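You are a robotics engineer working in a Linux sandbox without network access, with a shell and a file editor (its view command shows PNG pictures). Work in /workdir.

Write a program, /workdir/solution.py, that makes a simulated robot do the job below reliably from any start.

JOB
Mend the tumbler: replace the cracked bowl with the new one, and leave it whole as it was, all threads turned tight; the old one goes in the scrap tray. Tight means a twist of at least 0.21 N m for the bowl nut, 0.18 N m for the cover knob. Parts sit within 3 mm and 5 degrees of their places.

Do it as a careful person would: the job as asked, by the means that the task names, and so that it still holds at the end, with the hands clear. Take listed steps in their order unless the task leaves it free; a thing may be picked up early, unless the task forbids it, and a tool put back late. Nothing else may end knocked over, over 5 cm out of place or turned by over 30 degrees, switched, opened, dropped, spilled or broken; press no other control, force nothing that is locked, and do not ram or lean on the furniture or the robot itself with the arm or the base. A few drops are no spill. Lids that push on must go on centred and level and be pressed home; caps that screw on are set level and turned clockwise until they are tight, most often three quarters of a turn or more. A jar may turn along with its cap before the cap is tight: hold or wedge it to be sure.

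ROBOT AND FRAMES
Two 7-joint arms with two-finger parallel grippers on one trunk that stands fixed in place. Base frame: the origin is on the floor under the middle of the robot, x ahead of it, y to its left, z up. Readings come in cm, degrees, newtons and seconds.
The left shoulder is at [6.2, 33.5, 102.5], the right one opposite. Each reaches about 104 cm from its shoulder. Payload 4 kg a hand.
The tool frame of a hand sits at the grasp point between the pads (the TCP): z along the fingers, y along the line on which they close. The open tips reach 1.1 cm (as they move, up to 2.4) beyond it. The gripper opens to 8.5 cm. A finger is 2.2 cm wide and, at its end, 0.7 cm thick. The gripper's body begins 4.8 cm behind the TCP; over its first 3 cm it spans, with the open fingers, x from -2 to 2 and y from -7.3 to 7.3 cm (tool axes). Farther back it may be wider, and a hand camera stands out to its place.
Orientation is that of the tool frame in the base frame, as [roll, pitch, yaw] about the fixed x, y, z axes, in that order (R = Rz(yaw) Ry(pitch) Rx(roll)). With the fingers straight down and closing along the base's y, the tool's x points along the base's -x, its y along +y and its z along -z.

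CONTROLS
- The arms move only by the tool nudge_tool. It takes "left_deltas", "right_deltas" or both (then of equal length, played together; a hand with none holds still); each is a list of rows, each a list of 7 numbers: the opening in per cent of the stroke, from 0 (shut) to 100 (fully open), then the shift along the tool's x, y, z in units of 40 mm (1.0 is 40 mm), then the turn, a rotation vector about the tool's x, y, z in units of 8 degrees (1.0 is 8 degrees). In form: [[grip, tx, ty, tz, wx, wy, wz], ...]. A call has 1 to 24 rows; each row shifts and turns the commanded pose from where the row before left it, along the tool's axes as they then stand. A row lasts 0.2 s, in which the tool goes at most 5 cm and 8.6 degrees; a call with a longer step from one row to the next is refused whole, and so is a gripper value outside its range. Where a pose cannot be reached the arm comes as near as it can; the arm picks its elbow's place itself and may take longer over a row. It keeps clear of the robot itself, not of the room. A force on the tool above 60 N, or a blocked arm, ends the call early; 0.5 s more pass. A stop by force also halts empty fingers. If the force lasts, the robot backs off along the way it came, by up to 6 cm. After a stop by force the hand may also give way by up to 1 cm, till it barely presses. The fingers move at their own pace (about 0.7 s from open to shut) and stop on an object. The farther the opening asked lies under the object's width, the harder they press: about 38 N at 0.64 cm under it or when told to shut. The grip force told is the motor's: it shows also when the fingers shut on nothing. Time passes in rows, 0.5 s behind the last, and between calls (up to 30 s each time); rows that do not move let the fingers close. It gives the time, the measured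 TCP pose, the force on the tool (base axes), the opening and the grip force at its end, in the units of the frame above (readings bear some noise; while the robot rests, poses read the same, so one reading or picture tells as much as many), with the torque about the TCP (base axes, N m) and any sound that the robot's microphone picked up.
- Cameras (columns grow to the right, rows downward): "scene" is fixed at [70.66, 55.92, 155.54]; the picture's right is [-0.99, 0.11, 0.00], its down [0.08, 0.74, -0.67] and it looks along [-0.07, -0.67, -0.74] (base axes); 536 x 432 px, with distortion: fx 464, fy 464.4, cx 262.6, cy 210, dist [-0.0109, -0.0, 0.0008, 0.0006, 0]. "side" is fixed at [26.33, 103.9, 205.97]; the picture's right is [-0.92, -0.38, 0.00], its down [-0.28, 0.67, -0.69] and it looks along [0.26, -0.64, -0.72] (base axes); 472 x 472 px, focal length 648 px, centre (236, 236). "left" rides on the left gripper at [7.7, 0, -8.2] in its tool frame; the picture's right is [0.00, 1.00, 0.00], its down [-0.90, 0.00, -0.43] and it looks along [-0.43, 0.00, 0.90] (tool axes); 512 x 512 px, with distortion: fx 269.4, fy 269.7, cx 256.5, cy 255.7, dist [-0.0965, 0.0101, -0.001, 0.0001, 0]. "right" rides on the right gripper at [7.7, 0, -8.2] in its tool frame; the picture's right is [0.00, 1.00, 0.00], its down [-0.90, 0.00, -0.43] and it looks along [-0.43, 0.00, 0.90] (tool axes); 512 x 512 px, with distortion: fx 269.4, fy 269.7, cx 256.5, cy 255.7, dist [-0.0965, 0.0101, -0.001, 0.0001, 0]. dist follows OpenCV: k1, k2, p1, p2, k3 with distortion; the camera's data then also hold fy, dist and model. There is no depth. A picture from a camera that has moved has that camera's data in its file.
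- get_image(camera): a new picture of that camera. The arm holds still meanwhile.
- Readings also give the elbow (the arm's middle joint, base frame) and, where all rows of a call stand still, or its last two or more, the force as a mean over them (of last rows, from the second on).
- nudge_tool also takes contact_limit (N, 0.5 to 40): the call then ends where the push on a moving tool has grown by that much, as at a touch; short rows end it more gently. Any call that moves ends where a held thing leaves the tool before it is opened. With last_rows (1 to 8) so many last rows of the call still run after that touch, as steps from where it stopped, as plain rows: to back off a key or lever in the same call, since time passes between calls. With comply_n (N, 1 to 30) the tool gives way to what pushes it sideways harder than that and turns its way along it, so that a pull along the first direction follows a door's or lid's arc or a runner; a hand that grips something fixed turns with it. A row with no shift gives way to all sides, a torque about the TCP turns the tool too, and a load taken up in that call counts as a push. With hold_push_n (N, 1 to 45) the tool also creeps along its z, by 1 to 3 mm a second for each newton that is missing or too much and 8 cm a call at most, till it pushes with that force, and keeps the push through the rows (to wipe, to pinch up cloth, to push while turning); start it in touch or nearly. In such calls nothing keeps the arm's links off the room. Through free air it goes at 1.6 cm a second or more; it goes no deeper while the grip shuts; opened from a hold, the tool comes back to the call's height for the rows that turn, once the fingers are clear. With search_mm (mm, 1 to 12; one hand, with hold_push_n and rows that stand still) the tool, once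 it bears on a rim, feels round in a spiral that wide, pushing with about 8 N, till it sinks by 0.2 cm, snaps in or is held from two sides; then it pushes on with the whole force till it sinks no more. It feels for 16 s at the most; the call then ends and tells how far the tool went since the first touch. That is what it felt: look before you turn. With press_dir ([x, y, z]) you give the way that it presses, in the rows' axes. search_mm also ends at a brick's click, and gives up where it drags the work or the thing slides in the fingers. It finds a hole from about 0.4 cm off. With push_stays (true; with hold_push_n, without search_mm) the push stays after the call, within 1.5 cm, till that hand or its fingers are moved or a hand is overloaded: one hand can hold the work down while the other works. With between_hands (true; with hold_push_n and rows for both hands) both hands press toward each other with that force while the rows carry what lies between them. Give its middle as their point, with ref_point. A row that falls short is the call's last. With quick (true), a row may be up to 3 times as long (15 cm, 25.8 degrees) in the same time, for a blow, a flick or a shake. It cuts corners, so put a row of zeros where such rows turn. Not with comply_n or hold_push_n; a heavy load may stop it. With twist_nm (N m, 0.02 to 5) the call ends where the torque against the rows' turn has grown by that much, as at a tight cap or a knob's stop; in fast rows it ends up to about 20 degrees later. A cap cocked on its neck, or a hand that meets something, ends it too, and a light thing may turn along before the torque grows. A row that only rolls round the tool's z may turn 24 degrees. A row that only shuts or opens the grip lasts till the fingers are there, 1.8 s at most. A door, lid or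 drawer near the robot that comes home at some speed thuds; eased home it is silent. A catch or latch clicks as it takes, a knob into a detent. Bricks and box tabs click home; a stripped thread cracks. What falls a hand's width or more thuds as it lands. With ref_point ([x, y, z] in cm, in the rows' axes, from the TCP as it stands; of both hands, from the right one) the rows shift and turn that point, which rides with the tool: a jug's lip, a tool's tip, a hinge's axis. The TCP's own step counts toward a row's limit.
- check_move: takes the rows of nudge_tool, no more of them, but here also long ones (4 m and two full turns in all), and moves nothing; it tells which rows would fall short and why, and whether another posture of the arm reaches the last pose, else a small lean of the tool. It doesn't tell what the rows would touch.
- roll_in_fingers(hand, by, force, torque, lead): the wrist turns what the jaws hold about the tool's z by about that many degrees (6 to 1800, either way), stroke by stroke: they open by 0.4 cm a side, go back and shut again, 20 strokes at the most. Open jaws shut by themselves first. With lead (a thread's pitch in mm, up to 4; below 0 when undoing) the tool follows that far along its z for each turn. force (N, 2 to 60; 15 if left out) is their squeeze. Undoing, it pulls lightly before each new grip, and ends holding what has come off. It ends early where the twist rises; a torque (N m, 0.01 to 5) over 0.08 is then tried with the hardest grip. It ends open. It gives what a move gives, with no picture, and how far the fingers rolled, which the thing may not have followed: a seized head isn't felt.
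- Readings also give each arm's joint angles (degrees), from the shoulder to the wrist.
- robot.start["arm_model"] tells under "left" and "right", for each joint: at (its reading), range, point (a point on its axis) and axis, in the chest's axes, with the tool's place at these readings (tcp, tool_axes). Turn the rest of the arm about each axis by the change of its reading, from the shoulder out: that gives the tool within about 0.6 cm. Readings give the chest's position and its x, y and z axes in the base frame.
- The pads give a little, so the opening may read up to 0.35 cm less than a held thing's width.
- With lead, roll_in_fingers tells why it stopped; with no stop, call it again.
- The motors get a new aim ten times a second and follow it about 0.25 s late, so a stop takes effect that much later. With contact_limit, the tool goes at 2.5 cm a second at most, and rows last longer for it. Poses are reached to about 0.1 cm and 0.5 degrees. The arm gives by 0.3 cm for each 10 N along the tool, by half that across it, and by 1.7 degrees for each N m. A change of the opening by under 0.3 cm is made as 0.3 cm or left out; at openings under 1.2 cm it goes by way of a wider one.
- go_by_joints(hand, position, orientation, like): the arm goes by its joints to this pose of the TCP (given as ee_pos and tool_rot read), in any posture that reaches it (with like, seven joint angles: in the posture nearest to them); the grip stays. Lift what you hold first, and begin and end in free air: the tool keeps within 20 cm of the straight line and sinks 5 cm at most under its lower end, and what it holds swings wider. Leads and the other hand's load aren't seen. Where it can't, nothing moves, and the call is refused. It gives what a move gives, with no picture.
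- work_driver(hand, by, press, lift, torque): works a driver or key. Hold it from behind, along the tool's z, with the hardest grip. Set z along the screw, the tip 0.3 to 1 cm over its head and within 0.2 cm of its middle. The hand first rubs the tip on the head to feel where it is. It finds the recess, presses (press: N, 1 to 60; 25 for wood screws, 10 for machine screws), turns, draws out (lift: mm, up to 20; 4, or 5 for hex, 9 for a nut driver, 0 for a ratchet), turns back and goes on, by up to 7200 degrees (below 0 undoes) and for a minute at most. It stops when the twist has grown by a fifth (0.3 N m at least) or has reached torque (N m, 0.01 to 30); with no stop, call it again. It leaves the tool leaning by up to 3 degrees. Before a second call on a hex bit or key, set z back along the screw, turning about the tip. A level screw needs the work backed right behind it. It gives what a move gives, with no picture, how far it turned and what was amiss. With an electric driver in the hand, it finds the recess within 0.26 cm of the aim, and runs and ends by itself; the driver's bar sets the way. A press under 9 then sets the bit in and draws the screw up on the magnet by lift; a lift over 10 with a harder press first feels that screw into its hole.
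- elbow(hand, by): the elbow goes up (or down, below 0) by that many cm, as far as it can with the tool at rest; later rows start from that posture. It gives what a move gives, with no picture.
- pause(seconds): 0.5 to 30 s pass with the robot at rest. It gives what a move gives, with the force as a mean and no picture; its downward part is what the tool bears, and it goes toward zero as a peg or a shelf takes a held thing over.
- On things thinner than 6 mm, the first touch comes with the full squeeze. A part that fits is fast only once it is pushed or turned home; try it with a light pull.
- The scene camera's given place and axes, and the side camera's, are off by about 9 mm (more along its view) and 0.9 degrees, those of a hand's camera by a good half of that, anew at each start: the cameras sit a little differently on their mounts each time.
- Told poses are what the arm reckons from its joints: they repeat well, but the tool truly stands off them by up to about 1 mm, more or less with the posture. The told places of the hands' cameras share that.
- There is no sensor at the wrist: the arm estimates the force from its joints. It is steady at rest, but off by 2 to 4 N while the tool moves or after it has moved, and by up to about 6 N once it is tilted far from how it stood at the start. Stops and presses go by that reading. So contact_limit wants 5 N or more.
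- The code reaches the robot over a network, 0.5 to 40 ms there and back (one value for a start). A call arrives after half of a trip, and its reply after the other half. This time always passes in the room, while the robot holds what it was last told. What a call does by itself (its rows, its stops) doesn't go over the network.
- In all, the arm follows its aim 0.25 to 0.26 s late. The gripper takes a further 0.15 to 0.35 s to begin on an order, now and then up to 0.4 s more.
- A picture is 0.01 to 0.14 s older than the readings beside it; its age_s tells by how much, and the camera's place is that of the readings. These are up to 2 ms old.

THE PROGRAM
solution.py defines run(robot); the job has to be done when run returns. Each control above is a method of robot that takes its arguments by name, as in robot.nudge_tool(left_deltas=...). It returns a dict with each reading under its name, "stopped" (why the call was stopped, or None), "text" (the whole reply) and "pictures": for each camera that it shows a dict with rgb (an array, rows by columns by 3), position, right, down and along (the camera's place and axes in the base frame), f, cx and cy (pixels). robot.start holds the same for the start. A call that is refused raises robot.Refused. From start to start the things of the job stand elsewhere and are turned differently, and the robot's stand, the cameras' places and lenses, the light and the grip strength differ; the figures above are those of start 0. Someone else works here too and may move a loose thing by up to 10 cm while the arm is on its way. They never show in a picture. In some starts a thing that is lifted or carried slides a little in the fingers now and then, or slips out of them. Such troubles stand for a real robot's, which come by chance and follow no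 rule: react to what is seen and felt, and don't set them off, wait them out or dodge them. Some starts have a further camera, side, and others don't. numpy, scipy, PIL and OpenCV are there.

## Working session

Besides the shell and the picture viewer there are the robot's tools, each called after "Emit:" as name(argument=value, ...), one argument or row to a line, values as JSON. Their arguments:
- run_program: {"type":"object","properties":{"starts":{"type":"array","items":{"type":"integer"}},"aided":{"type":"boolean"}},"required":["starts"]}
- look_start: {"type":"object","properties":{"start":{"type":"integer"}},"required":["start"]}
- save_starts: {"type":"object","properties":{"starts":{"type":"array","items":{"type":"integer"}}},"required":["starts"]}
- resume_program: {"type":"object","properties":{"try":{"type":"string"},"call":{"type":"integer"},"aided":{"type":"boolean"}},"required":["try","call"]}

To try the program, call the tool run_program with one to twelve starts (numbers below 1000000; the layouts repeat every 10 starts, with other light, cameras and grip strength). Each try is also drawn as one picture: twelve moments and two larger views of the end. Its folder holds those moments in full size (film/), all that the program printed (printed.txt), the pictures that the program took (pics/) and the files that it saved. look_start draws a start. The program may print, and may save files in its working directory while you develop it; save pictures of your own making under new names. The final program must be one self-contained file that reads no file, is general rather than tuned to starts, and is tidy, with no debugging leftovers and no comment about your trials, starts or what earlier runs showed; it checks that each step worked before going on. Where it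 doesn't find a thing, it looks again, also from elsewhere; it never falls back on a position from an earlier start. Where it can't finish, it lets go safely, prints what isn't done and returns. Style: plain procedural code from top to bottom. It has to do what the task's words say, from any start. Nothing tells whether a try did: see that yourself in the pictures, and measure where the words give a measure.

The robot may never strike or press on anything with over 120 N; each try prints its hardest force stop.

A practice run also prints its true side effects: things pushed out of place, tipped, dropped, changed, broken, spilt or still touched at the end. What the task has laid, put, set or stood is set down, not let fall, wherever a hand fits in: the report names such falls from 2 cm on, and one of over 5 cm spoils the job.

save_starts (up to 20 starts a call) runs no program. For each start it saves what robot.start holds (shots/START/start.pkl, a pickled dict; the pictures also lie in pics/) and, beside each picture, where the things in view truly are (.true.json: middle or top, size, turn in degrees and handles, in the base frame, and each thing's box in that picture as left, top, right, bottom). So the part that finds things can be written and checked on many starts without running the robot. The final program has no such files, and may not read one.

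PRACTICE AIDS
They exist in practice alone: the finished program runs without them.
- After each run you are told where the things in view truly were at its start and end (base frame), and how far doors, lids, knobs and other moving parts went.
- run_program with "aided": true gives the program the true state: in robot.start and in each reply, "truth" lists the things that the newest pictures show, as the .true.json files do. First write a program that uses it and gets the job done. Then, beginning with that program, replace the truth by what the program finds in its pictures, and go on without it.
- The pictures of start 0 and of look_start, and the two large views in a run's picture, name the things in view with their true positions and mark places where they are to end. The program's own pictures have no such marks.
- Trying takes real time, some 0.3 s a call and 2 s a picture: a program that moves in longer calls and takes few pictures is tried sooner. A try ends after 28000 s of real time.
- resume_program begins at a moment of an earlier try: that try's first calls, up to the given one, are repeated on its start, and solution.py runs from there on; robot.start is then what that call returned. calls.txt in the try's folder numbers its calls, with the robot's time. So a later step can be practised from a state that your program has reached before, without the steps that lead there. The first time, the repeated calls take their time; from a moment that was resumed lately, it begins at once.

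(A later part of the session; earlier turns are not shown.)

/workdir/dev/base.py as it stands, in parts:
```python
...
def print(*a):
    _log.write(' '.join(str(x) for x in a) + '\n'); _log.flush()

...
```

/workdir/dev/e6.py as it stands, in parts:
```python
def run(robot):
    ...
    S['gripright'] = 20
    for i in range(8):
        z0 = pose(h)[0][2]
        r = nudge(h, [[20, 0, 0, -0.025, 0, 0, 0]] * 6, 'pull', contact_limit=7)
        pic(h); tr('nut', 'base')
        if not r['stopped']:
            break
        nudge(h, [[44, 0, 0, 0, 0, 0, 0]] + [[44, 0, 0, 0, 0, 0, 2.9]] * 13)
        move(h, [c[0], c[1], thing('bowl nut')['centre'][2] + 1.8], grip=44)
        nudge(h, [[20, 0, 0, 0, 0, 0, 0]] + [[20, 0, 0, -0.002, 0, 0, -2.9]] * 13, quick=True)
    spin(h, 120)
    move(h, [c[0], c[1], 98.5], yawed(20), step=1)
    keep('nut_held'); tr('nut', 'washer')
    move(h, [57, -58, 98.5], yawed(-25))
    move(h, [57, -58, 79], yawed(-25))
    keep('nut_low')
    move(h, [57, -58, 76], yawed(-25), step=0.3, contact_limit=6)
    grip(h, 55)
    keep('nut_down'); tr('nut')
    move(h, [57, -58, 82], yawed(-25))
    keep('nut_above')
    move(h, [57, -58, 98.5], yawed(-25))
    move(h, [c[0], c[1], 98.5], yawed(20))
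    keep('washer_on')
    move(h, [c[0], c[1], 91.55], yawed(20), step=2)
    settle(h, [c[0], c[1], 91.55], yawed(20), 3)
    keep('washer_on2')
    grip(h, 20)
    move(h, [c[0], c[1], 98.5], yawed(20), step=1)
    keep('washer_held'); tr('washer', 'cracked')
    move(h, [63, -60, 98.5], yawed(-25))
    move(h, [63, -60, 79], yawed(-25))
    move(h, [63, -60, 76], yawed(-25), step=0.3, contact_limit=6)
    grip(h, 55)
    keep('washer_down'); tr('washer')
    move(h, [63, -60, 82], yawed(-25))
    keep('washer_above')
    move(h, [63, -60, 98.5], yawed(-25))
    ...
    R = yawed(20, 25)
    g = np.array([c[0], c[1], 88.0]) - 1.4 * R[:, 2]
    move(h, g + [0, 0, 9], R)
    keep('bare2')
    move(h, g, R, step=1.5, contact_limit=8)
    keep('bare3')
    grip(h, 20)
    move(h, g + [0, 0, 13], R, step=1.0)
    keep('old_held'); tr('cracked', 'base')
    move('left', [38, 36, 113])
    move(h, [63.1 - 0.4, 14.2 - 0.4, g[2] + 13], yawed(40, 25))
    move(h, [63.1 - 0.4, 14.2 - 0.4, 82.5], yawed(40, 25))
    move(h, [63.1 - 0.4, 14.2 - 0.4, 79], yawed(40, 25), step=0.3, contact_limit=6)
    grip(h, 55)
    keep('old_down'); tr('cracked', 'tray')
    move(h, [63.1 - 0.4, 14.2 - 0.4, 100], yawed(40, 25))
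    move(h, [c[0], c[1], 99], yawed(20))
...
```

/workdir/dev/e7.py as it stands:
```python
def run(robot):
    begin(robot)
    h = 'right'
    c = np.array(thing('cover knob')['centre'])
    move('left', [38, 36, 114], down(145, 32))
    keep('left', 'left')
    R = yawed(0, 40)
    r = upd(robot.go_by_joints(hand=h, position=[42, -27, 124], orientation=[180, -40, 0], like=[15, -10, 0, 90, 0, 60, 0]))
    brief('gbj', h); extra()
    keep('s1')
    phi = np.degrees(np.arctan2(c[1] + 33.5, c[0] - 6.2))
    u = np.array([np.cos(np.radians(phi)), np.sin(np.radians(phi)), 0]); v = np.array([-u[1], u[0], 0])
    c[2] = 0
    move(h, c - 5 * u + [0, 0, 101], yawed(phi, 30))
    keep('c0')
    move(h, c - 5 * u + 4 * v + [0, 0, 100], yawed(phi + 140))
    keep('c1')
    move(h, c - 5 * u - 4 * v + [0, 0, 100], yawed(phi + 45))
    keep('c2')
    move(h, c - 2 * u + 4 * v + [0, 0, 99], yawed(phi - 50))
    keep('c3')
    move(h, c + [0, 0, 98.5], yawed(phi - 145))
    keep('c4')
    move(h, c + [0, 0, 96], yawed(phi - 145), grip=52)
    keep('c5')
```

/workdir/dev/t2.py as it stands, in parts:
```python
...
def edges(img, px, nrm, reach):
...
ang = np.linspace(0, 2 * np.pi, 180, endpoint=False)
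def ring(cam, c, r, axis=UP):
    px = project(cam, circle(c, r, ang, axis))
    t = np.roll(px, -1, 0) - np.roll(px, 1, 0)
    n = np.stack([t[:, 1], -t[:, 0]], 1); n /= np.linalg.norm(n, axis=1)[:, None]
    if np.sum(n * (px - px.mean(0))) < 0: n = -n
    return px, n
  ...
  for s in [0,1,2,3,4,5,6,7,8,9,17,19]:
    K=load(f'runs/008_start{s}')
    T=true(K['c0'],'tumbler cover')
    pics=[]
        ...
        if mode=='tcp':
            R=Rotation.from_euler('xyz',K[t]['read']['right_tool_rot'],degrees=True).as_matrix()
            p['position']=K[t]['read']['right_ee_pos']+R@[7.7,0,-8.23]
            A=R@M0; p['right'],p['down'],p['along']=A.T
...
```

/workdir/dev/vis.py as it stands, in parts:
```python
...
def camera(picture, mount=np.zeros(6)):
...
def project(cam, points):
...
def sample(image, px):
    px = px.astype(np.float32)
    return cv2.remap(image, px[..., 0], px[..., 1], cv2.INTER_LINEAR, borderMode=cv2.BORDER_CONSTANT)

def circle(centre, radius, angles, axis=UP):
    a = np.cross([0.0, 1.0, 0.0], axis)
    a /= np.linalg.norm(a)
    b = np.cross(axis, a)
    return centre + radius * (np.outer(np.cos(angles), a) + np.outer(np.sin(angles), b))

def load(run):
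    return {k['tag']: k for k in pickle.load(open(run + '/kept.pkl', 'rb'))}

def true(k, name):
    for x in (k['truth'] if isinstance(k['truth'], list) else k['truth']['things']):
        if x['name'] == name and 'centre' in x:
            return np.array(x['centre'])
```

View /workdir/v/a.png

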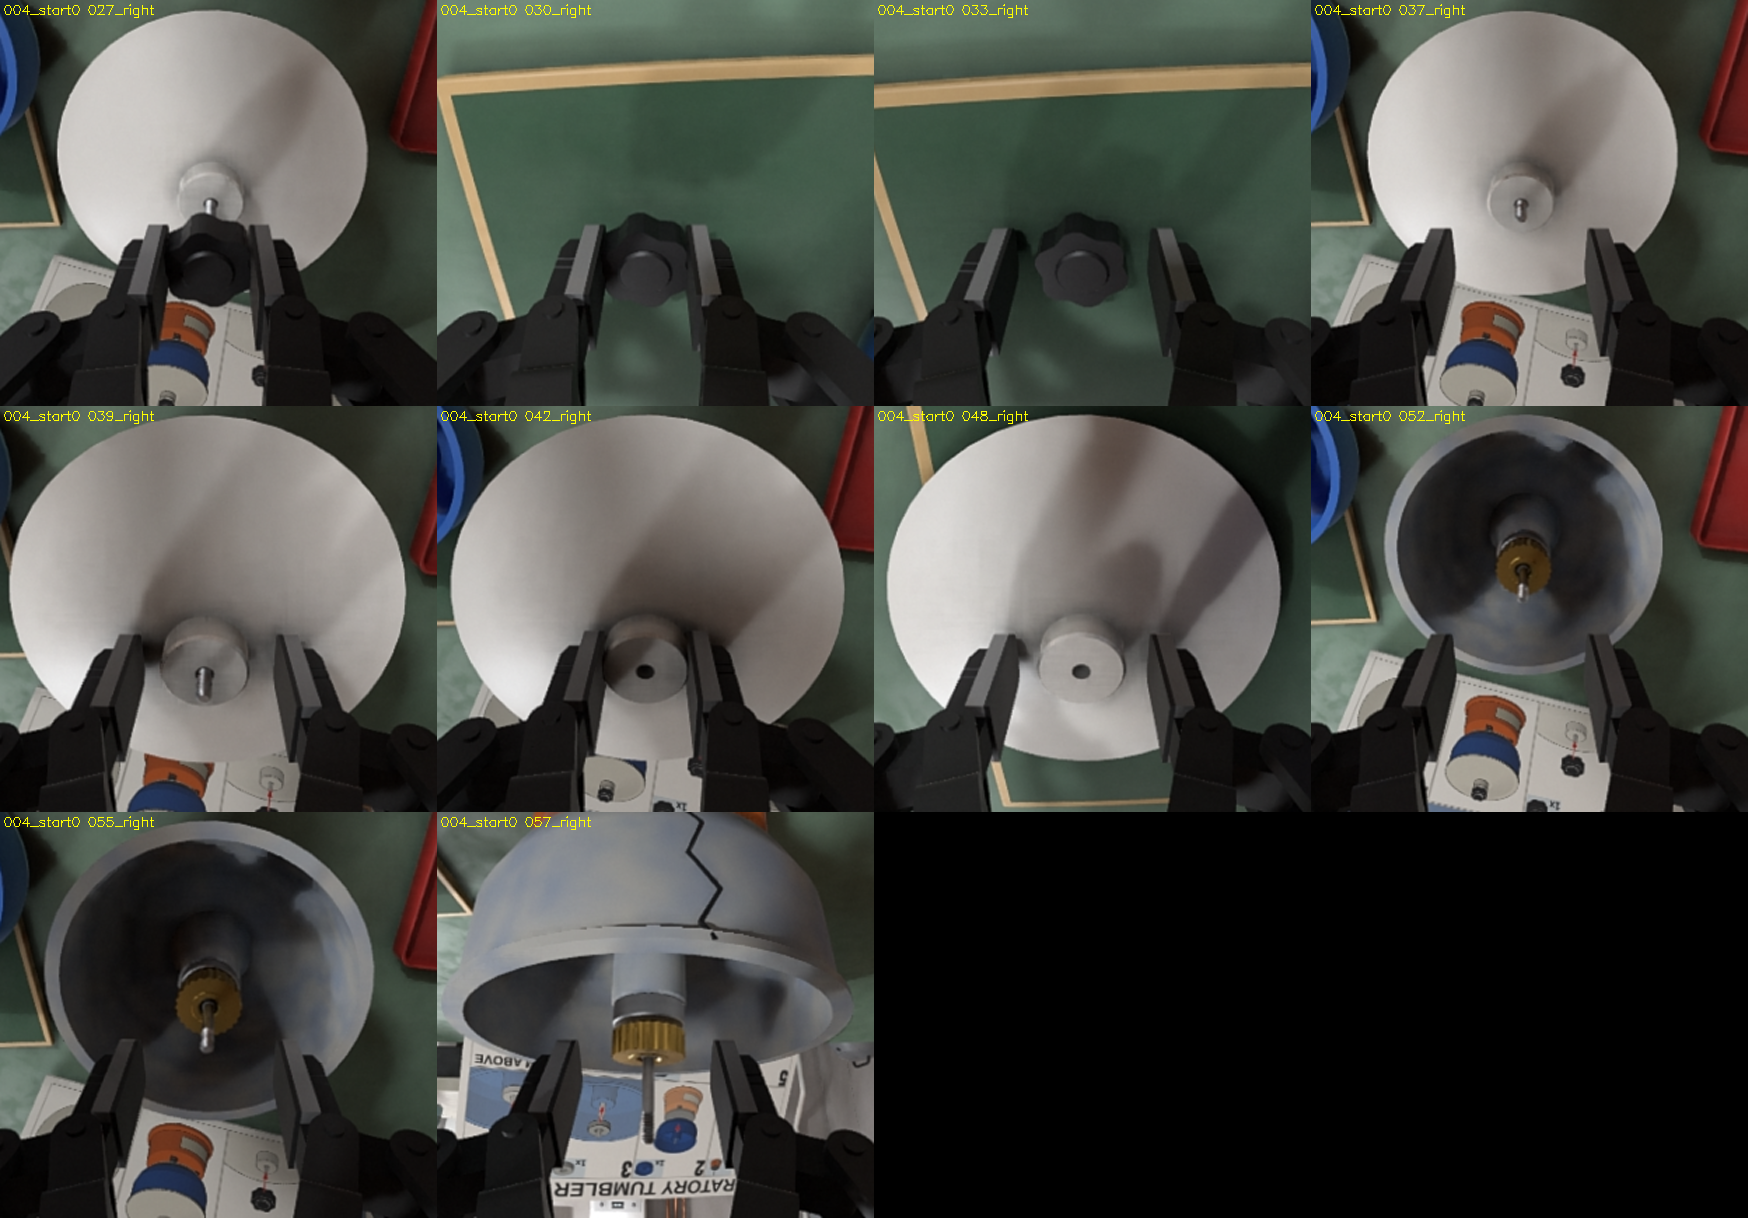

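```bash
cd /workdir; cat > dev/t3.py <<'E'
exec(open('dev/t2.py').read().split('M0=')[0])
M0=Rotation.from_euler('zyx',[90,-25.5,0],degrees=True).as_matrix()
def tp(k):
    p=dict(k['pic'])
    R=Rotation.from_euler('xyz',k['read']['right_tool_rot'],degrees=True).as_matrix()
    p['position']=k['read']['right_ee_pos']+R@[7.7,0,-8.23]
    A=R@M0; p['right'],p['down'],p['along']=A.T
    p['f32']=cv2.GaussianBlur(p['rgb'].astype(np.float32).min(2),(0,0),0.8)
    return p
def calib(s):
    K=load(f'runs/008_start{s}')
    T=true(K['c0'],'tumbler cover')
    pics=[tp(K[t]) for t in ['s1','c0','c1','c2','c3','c4','c5']]
    x=np.r_[np.zeros(6),T[0],T[1],90.6,0]
    for reach in [30,12,4,3]:
        obs=[]
        for p in pics:
            px,n=ring(camera(p,x[:6]),x[6:9],7.8)
            off,st,prof=edges(p['f32'],px,n,reach if p is not pics[0] else max(3,reach/3))
            q=px+off[:,None]*n
            ok=(st>6)&(q[:,1]<275)|((st>6)&(np.abs(q[:,0]-256)<55)&(q[:,1]<400))
            obs.append((q[ok],n[ok],ang[ok]))
        def res(x):
            return np.concatenate([np.sum((project(camera(p,x[:6]),circle(x[6:9],7.8,a))-q)*n,1)+x[9] for p,(q,n,a) in zip(pics,obs)]+[x[:3]/0.5*0.3,np.degrees(x[3:6])/0.5*0.3])
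        x=least_squares(res,x,loss='cauchy',f_scale=max(0.5,reach/8),x_scale=[1,1,1,.02,.02,.02,1,1,1,1]).x
    return x,K
def rect(p,m,c,half,n=400,rings=()):
    cam=camera(p,m)
    g=np.linspace(half,-half,n)
    P=np.stack(np.broadcast_arrays(c[0]+g[:,None],c[1]+g[None,:],c[2]),-1)
    im=cv2.remap(p['rgb'],*project(cam,P).astype(np.float32).transpose(2,0,1),cv2.INTER_CUBIC)[...,::-1].copy()
    im=(255*(im/255.)**0.6).astype(np.uint8)
    for r in rings:
        for a in np.arange(0,6.28,0.26): cv2.circle(im,(int(round(n/2-.5+r/half*n/2*np.cos(a))),int(round(n/2-.5+r/half*n/2*np.sin(a)))),1,(0,0,255),-1)
    return im
if __name__=='__main__':
    x,K8=calib(0); m=x[:6]; print(x)
    K=load('runs/007_start0')
    ims=[]
    def add(k,name,dz,half,rings):
        c=true(k,name).copy(); print(k['tag'],name,c); c[2]+=dz
        ims.append(rect(tp(k),m,c,half,rings=rings))
    for t in ['c0','c4','c5']: add(K8[t],'cover knob',0.65,2.5,[1.5,0.75])
    add(K['nut_down'],'bowl nut',0.7,2.5,[1.5,0.4])
    add(K['nut_above'],'bowl nut',0.7,2.5,[1.5,0.4])
    add(K['nut_held'],'bowl nut',0.7,2.5,[1.5,0.4])
    add(K['washer_held'],'spacer washer',0.45,2.5,[1.5,0.5])
    add(K['washer_on2'],'spacer washer',0.45,2.5,[1.5,0.5])
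    add(K['old_held'],'cracked bowl',2.1,2.5,[1.6,0.5])
    add(K['old_held'],'cracked bowl',3.5,9,[7.65,6.9])
    add(K['bare2'],'cracked bowl',3.5,9,[7.65,6.9])
    add(K['bare'],'cracked bowl',3.5,9,[7.65,6.9])
    for t in ['rod','rod2','rod3']:
        c=true(K[t],'vibratory tumbler base');print(c);c[2]=83.5
        ims.append(rect(tp(K[t]),m,c,7,rings=[5.5]))
    add(K['rod'],'new bowl',3.5,9,[7.65,6.9])
    cv2.imwrite('v/a.png',np.vstack([np.hstack(ims[i*4:i*4+4]) for i in range(4)]))
E
python3 dev/t3.py
```

```text
[  0.35   -0.126  -0.777  -0.002   0.003  -0.003  68.437 -13.63   90.753   0.301]
c0 cover knob [ 68.4 -13.6  94.4]
c4 cover knob [ 68.4 -13.6  94.4]
c5 cover knob [ 68.4 -13.6  94.4]
nut_down bowl nut [ 56.9 -58.   75.6]
nut_above bowl nut [ 56.9 -58.   75.6]
nut_held bowl nut [ 68.3 -13.6  96.6]
washer_held spacer washer [ 68.5 -13.5  96.4]
washer_on2 spacer washer [ 68.4 -13.6  89.5]
old_held cracked bowl [ 68.4 -13.5  99.9]
old_held cracked bowl [ 68.4 -13.5  99.9]
bare2 cracked bowl [ 68.4 -13.6  87. ]
bare cracked bowl [ 68.4 -13.6  87. ]
[ 68.4 -13.6  84.3]
[ 68.4 -13.6  84.3]
[ 68.  -13.7  84.5]
rod new bowl [ 63.5 -35.1  78.4]
```

View /workdir/v/a.png

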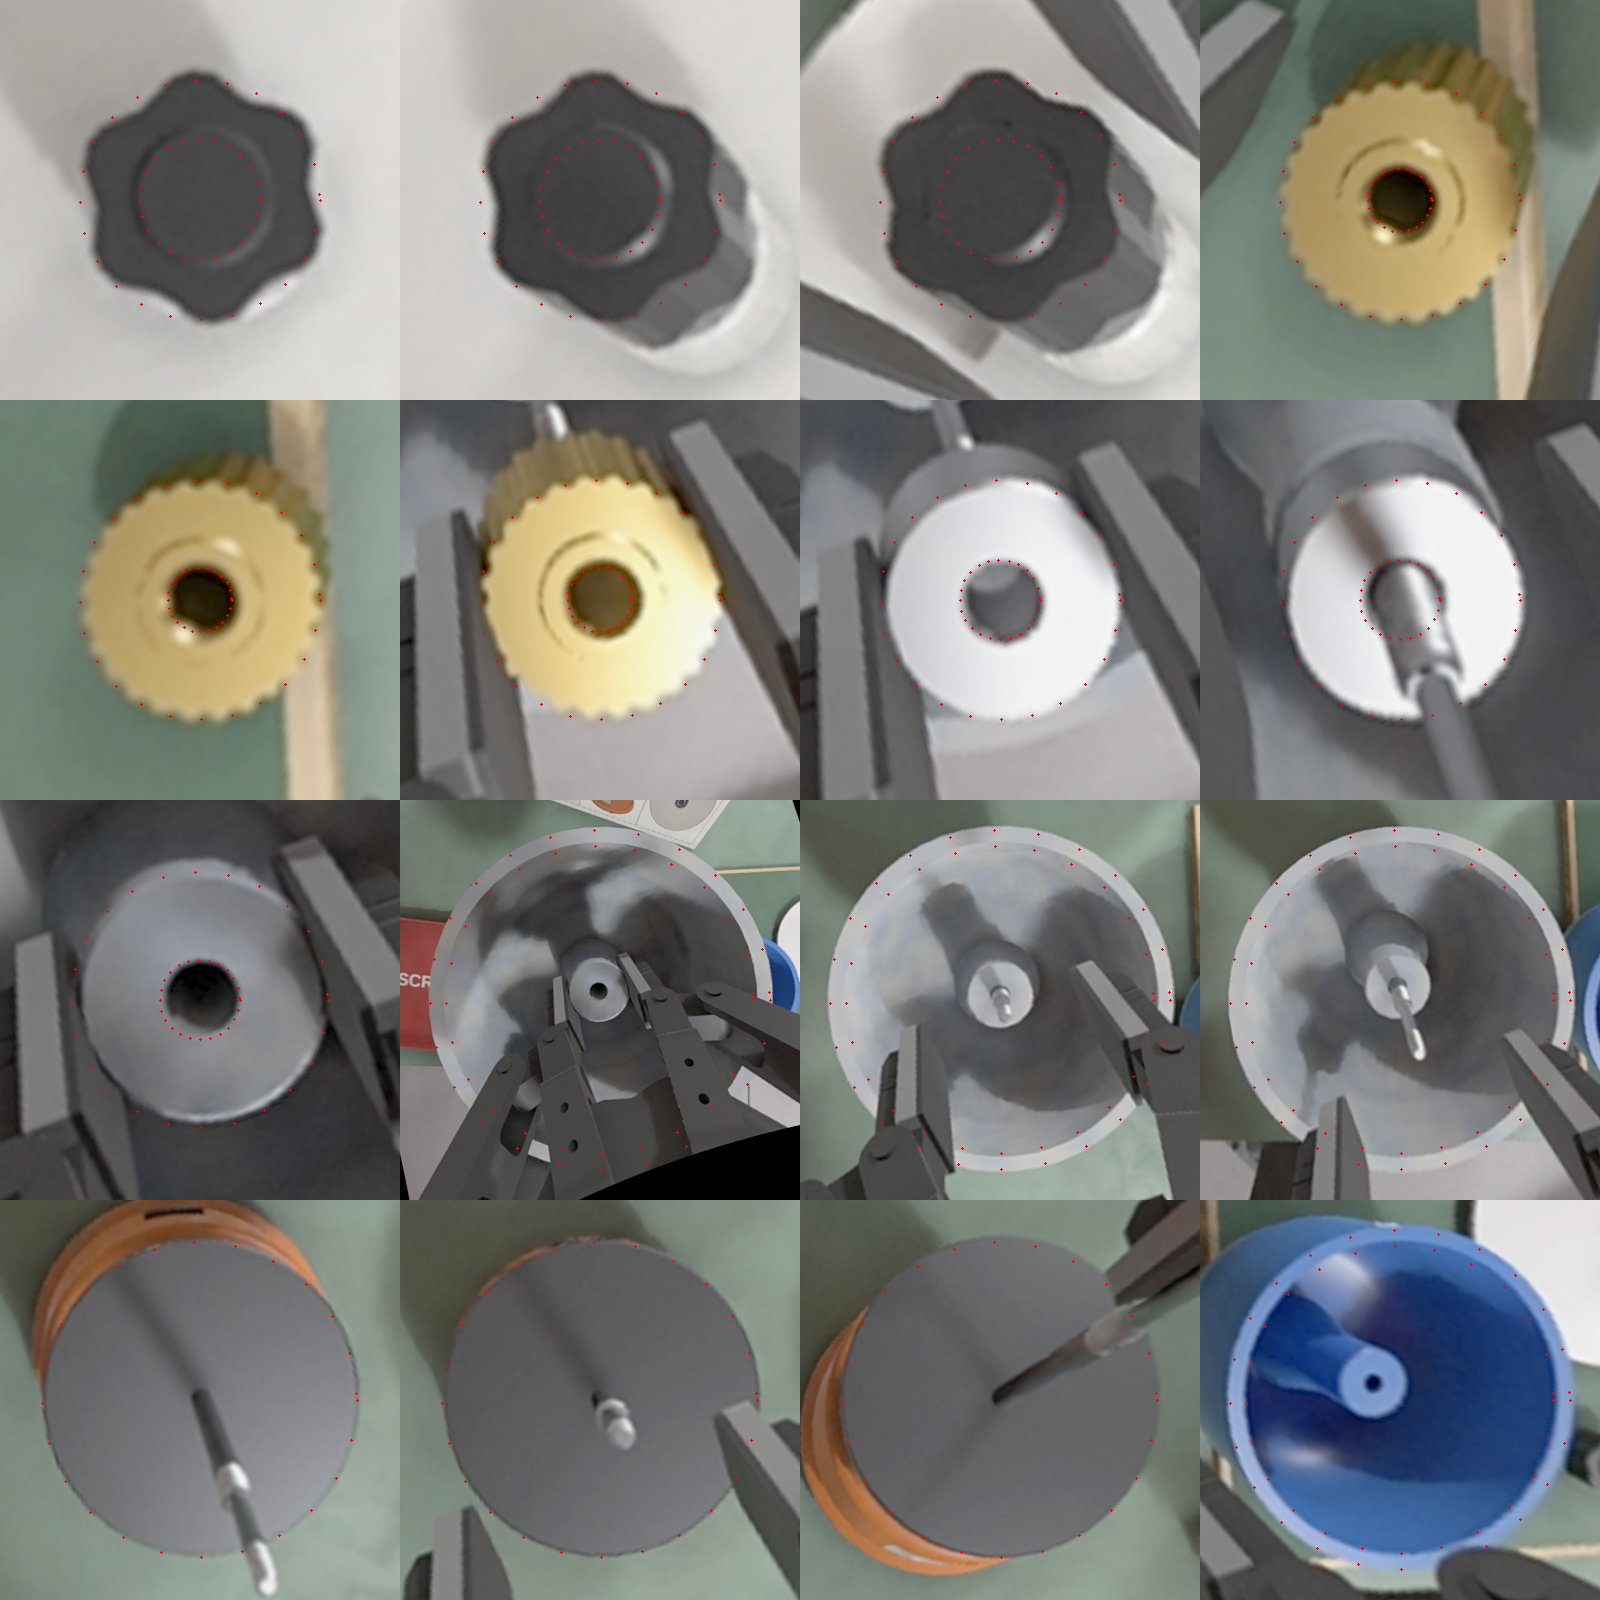

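```bash
cd /workdir; cat > dev/t4.py <<'E'
exec(open('dev/vis.py').read())
ims=[]
for s in [0,1,2,3,4,5,6,7,8,9,17,19]:
    K=load(f'runs/008_start{s}')
    T=true(K['c0'],'tumbler cover');B=true(K['s1'],'new bowl');Tr=true(K['s1'],'scrap tray')
    out=[]
    for t in ['s1','c0','c3']:
        p=K[t]['pic'];cam=camera(p)
        im=cv2.GaussianBlur(p['rgb'].astype(np.float32),(0,0),1.0)
        L=np.log(im+12)
        def at(c,r): 
            v=sample(L,project(cam,circle(np.array(c,float),r,np.arange(0,6.28,.1)))[None])[0]; return np.median(v,0)
        w=at([T[0],T[1],91.5],5)
        out.append('%s W %s %s'%(t,np.exp(w).round(0)-12,(w-w[1]).round(2)))
        if t=='s1':
            w0=w-w[1]
            for n,v in [('tab',at([60,-62,74],3)),('blue',at([B[0],B[1],81.9],5)),('red',at([Tr[0],Tr[1],75],7))]:
                out.append('%s %s'%(n,(v-v[1]-w0).round(2)))
        Lb=L-w0
        g=np.minimum(Lb[...,1]-Lb[...,0],Lb[...,1]-Lb[...,2])
        if t!='c3': ims.append(cv2.resize(cv2.applyColorMap(np.clip((g+0.1)/0.4*255,0,255).astype(np.uint8),cv2.COLORMAP_JET),(320,320)))
    print(s,' | '.join(out))
cv2.imwrite('v/a.png',np.vstack([np.hstack(ims[i*6:i*6+6]) for i in range(4)]))
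E
python3 dev/t4.py
```

```text
Traceback (most recent call last):
  File "/workdir/dev/t4.py", line 17, in <module>
    for n,v in [('tab',at([60,-62,74],3)),('blue',at([B[0],B[1],81.9],5)),('red',at([Tr[0],Tr[1],75],7))]:
                                                                                     ~~^^^
TypeError: 'NoneType' object is not subscriptable
```

View /workdir/v/a.png

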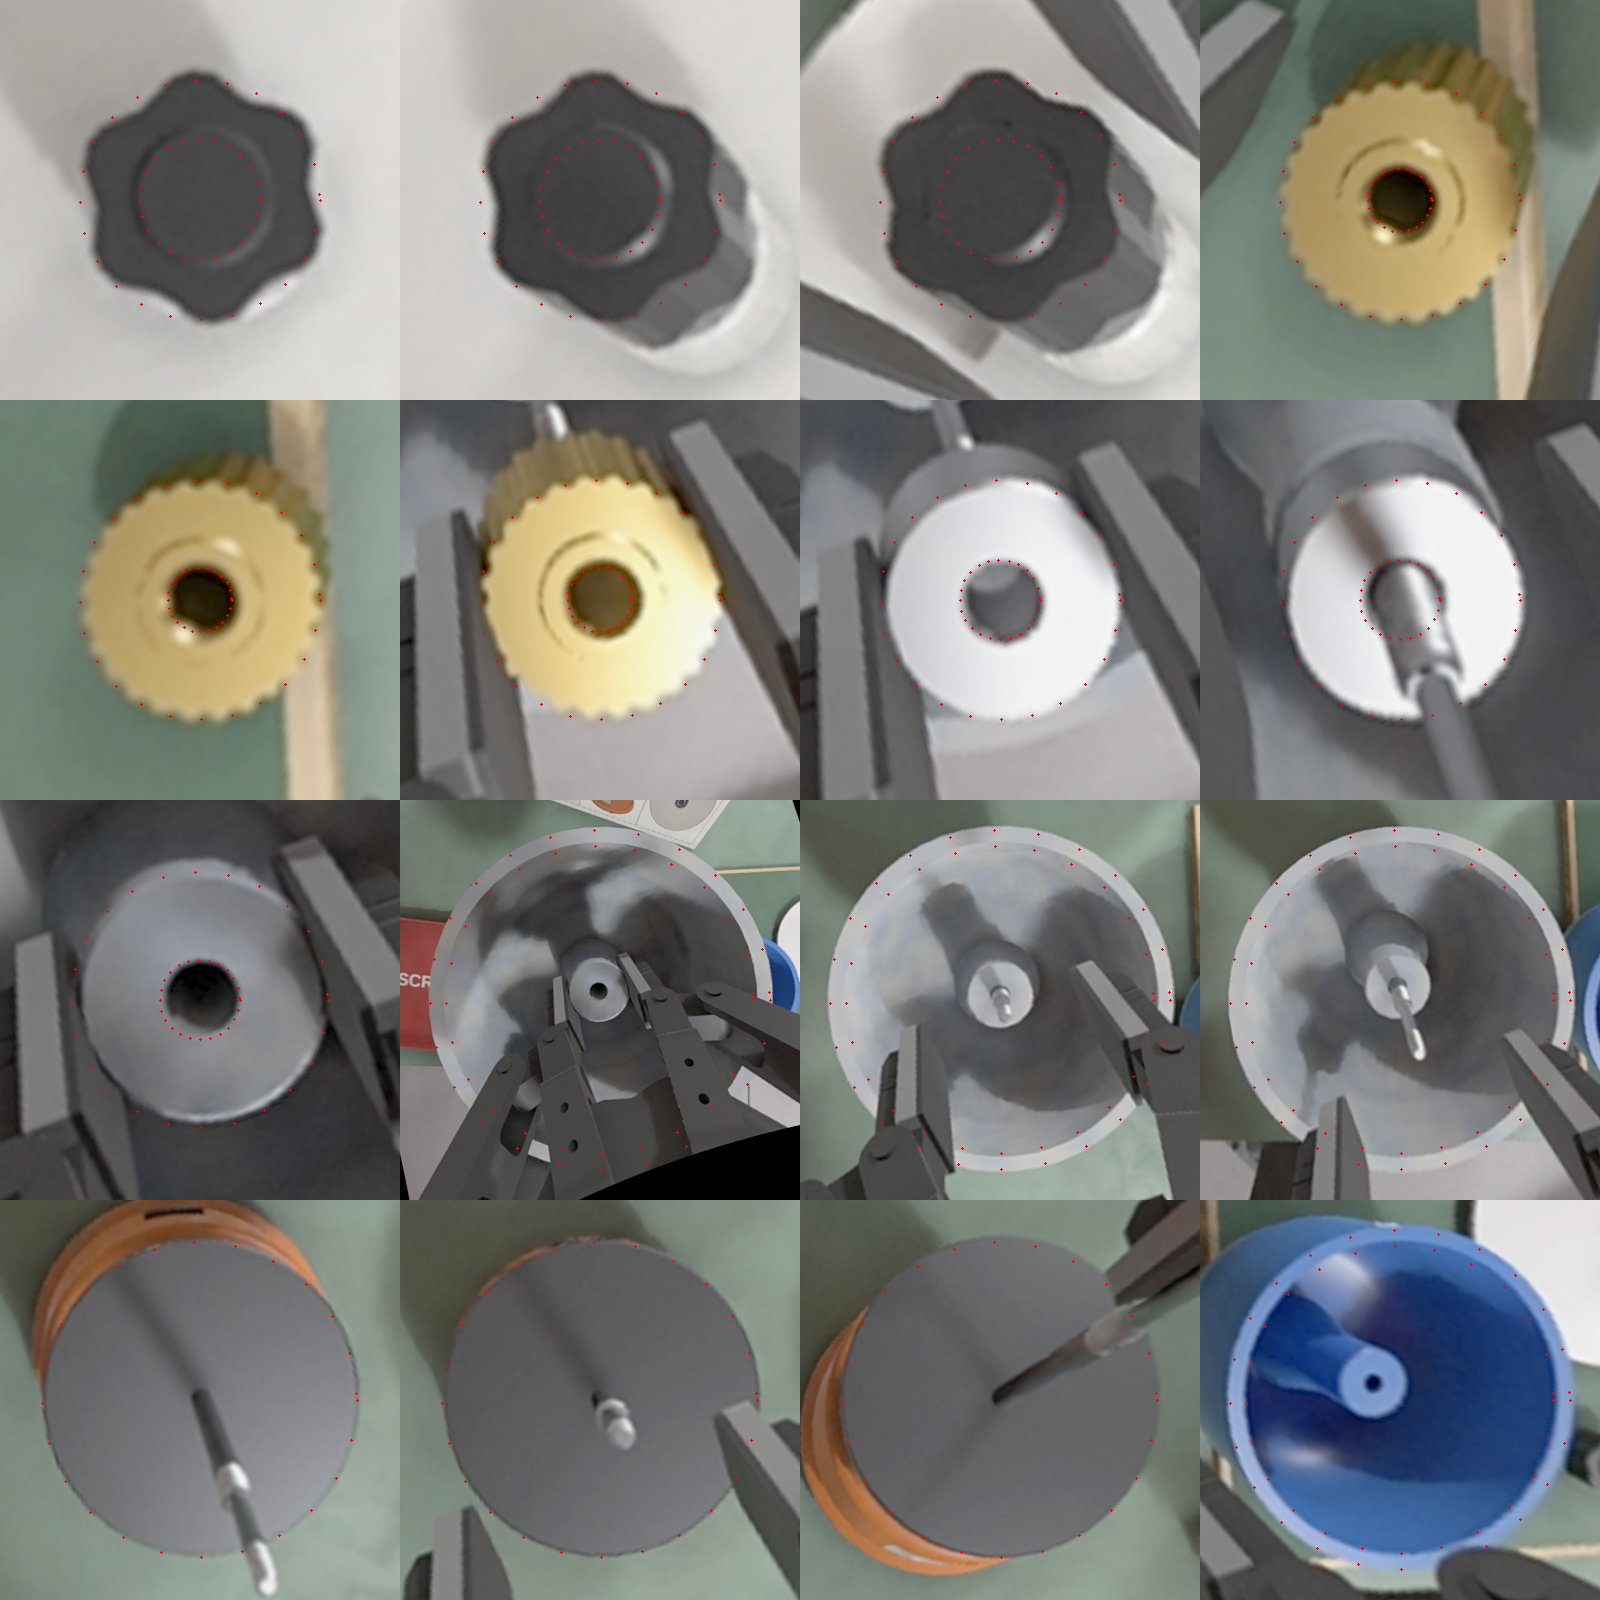

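```bash
cd /workdir; python3 - <<'E'
exec(open('dev/vis.py').read())
K=load('runs/008_start0')
for x in K['s1']['truth']: print(x)
E
```

```text
{'name': 'vibratory tumbler base', 'centre': [68.4, -13.6, 84.3], 'size': [14.0, 14.0, 20.6], 'yaw': -85.0, 'tilt': 0, 'foot_top_z': [74.0, 94.6]}
{'name': 'new bowl', 'centre': [63.5, -35.1, 78.4], 'size': [15.3, 15.3, 7.0], 'yaw': -175.0, 'tilt': 0, 'foot_top_z': [74.9, 81.9]}
{'name': 'tumbler cover', 'centre': [68.4, -13.6, 91.7], 'size': [15.6, 15.6, 3.6], 'yaw': -85.0, 'tilt': 0, 'foot_top_z': [89.9, 93.5]}
{'name': 'cover knob', 'centre': [68.4, -13.6, 94.4], 'size': [3.0, 3.0, 1.8], 'yaw': -85.0, 'tilt': 0, 'foot_top_z': [93.5, 95.2]}
{'name': 'cracked bowl', 'centre': [68.4, -13.6, 87.0], 'size': [15.3, 15.3, 7.0], 'yaw': -85.0, 'tilt': 0, 'foot_top_z': [83.5, 90.5]}
{'name': 'scrap tray', 'top': [63.1, 14.2, 74.4], 'size': [20.0, 20.0], 'yaw': -96.0}
```

```bash
cd /workdir; sed -i "s/if x\['name'\] == name and 'centre' in x:/if x['name'] == name and ('centre' in x or 'top' in x):/; s/return np.array(x\['centre'\])/return np.array(x.get('centre', x.get('top')), float)/" dev/vis.py; python3 dev/t4.py
```

```text
0 s1 W [192. 187. 183.] [ 0.02  0.   -0.02] | tab [-0.2   0.   -0.11] | blue [-0.66  0.    0.69] | red [ 1.02  0.   -0.05] | c0 W [196. 192. 188.] [ 0.02  0.   -0.02] | c3 W [196. 192. 187.] [ 0.02  0.   -0.02]
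1 s1 W [217. 210. 196.] [ 0.03  0.   -0.06] | tab [-0.67  0.    0.84] | blue [-0.49  0.    0.66] | red [ 1.03  0.   -0.05] | c0 W [225. 217. 205.] [ 0.03  0.   -0.05] | c3 W [210. 204. 189.] [ 0.03  0.   -0.07]
2 s1 W [217. 219. 222.] [-0.01  0.    0.01] | tab [-0.19  0.   -0.11] | blue [-0.7  0.   0.7] | red [ 1.05  0.   -0.03] | c0 W [232. 235. 237.] [-0.01  0.    0.01] | c3 W [235. 235. 239.] [0.   0.   0.02]
3 s1 W [220. 212. 202.] [ 0.04  0.   -0.05] | tab [-0.2   0.   -0.11] | blue [-0.51  0.    0.73] | red [ 1.03  0.   -0.03] | c0 W [208. 201. 191.] [ 0.03  0.   -0.05] | c3 W [220. 212. 202.] [ 0.03  0.   -0.05]
4 s1 W [254. 252. 239.] [ 0.01  0.   -0.05] | tab [-0.14  0.   -0.11] | blue [-0.57  0.    0.66] | red [ 1.09  0.   -0.05] | c0 W [212. 198. 185.] [ 0.06  0.   -0.06] | c3 W [218. 207. 195.] [ 0.05  0.   -0.06]
5 s1 W [233. 216. 196.] [ 0.07  0.   -0.09] | tab [-0.34  0.    0.09] | blue [-0.51  0.    0.83] | red [ 1.    0.   -0.06] | c0 W [221. 206. 187.] [ 0.07  0.   -0.09] | c3 W [219. 205. 185.] [ 0.06  0.   -0.1 ]
6 s1 W [254. 254. 253.] [ 0.  0. -0.] | tab [-0.13  0.   -0.11] | blue [-0.4   0.    0.71] | red [ 1.08  0.   -0.06] | c0 W [254. 252. 245.] [ 0.01  0.   -0.03] | c3 W [246. 233. 227.] [ 0.05  0.   -0.02]
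7 s1 W [239. 222. 210.] [ 0.07  0.   -0.06] | tab [-0.18  0.   -0.11] | blue [-0.65  0.    0.67] | red [ 1.06  0.   -0.06] | c0 W [197. 177. 165.] [ 0.1   0.   -0.07] | c3 W [183. 163. 149.] [ 0.11  0.   -0.08]
8 s1 W [233. 228. 212.] [ 0.02  0.   -0.07] | tab [-0.18  0.   -0.13] | blue [-0.7   0.    0.68] | red [ 1.05  0.   -0.05] | c0 W [232. 227. 212.] [ 0.02  0.   -0.07] | c3 W [227. 223. 207.] [ 0.02  0.   -0.07]
9 s1 W [202. 195. 188.] [ 0.03  0.   -0.03] | tab [-0.22  0.   -0.07] | blue [-0.63  0.    0.66] | red [ 1.05  0.   -0.02] | c0 W [191. 184. 178.] [ 0.04  0.   -0.03] | c3 W [187. 180. 173.] [ 0.04  0.   -0.04]
17 s1 W [241. 237. 230.] [ 0.02  0.   -0.03] | tab [-0.19  0.   -0.11] | blue [-0.56  0.    0.64] | red [ 1.04  0.   -0.05] | c0 W [203. 197. 188.] [ 0.03  0.   -0.05] | c3 W [187. 179. 170.] [ 0.04  0.   -0.05]
19 s1 W [176. 167. 160.] [ 0.05  0.   -0.04] | tab [-0.21  0.   -0.07] | blue [-0.5  0.   0.8] | red [ 1.03  0.   -0.04] | c0 W [177. 168. 161.] [ 0.05  0.   -0.04] | c3 W [170. 162. 156.] [ 0.04  0.   -0.04]
```

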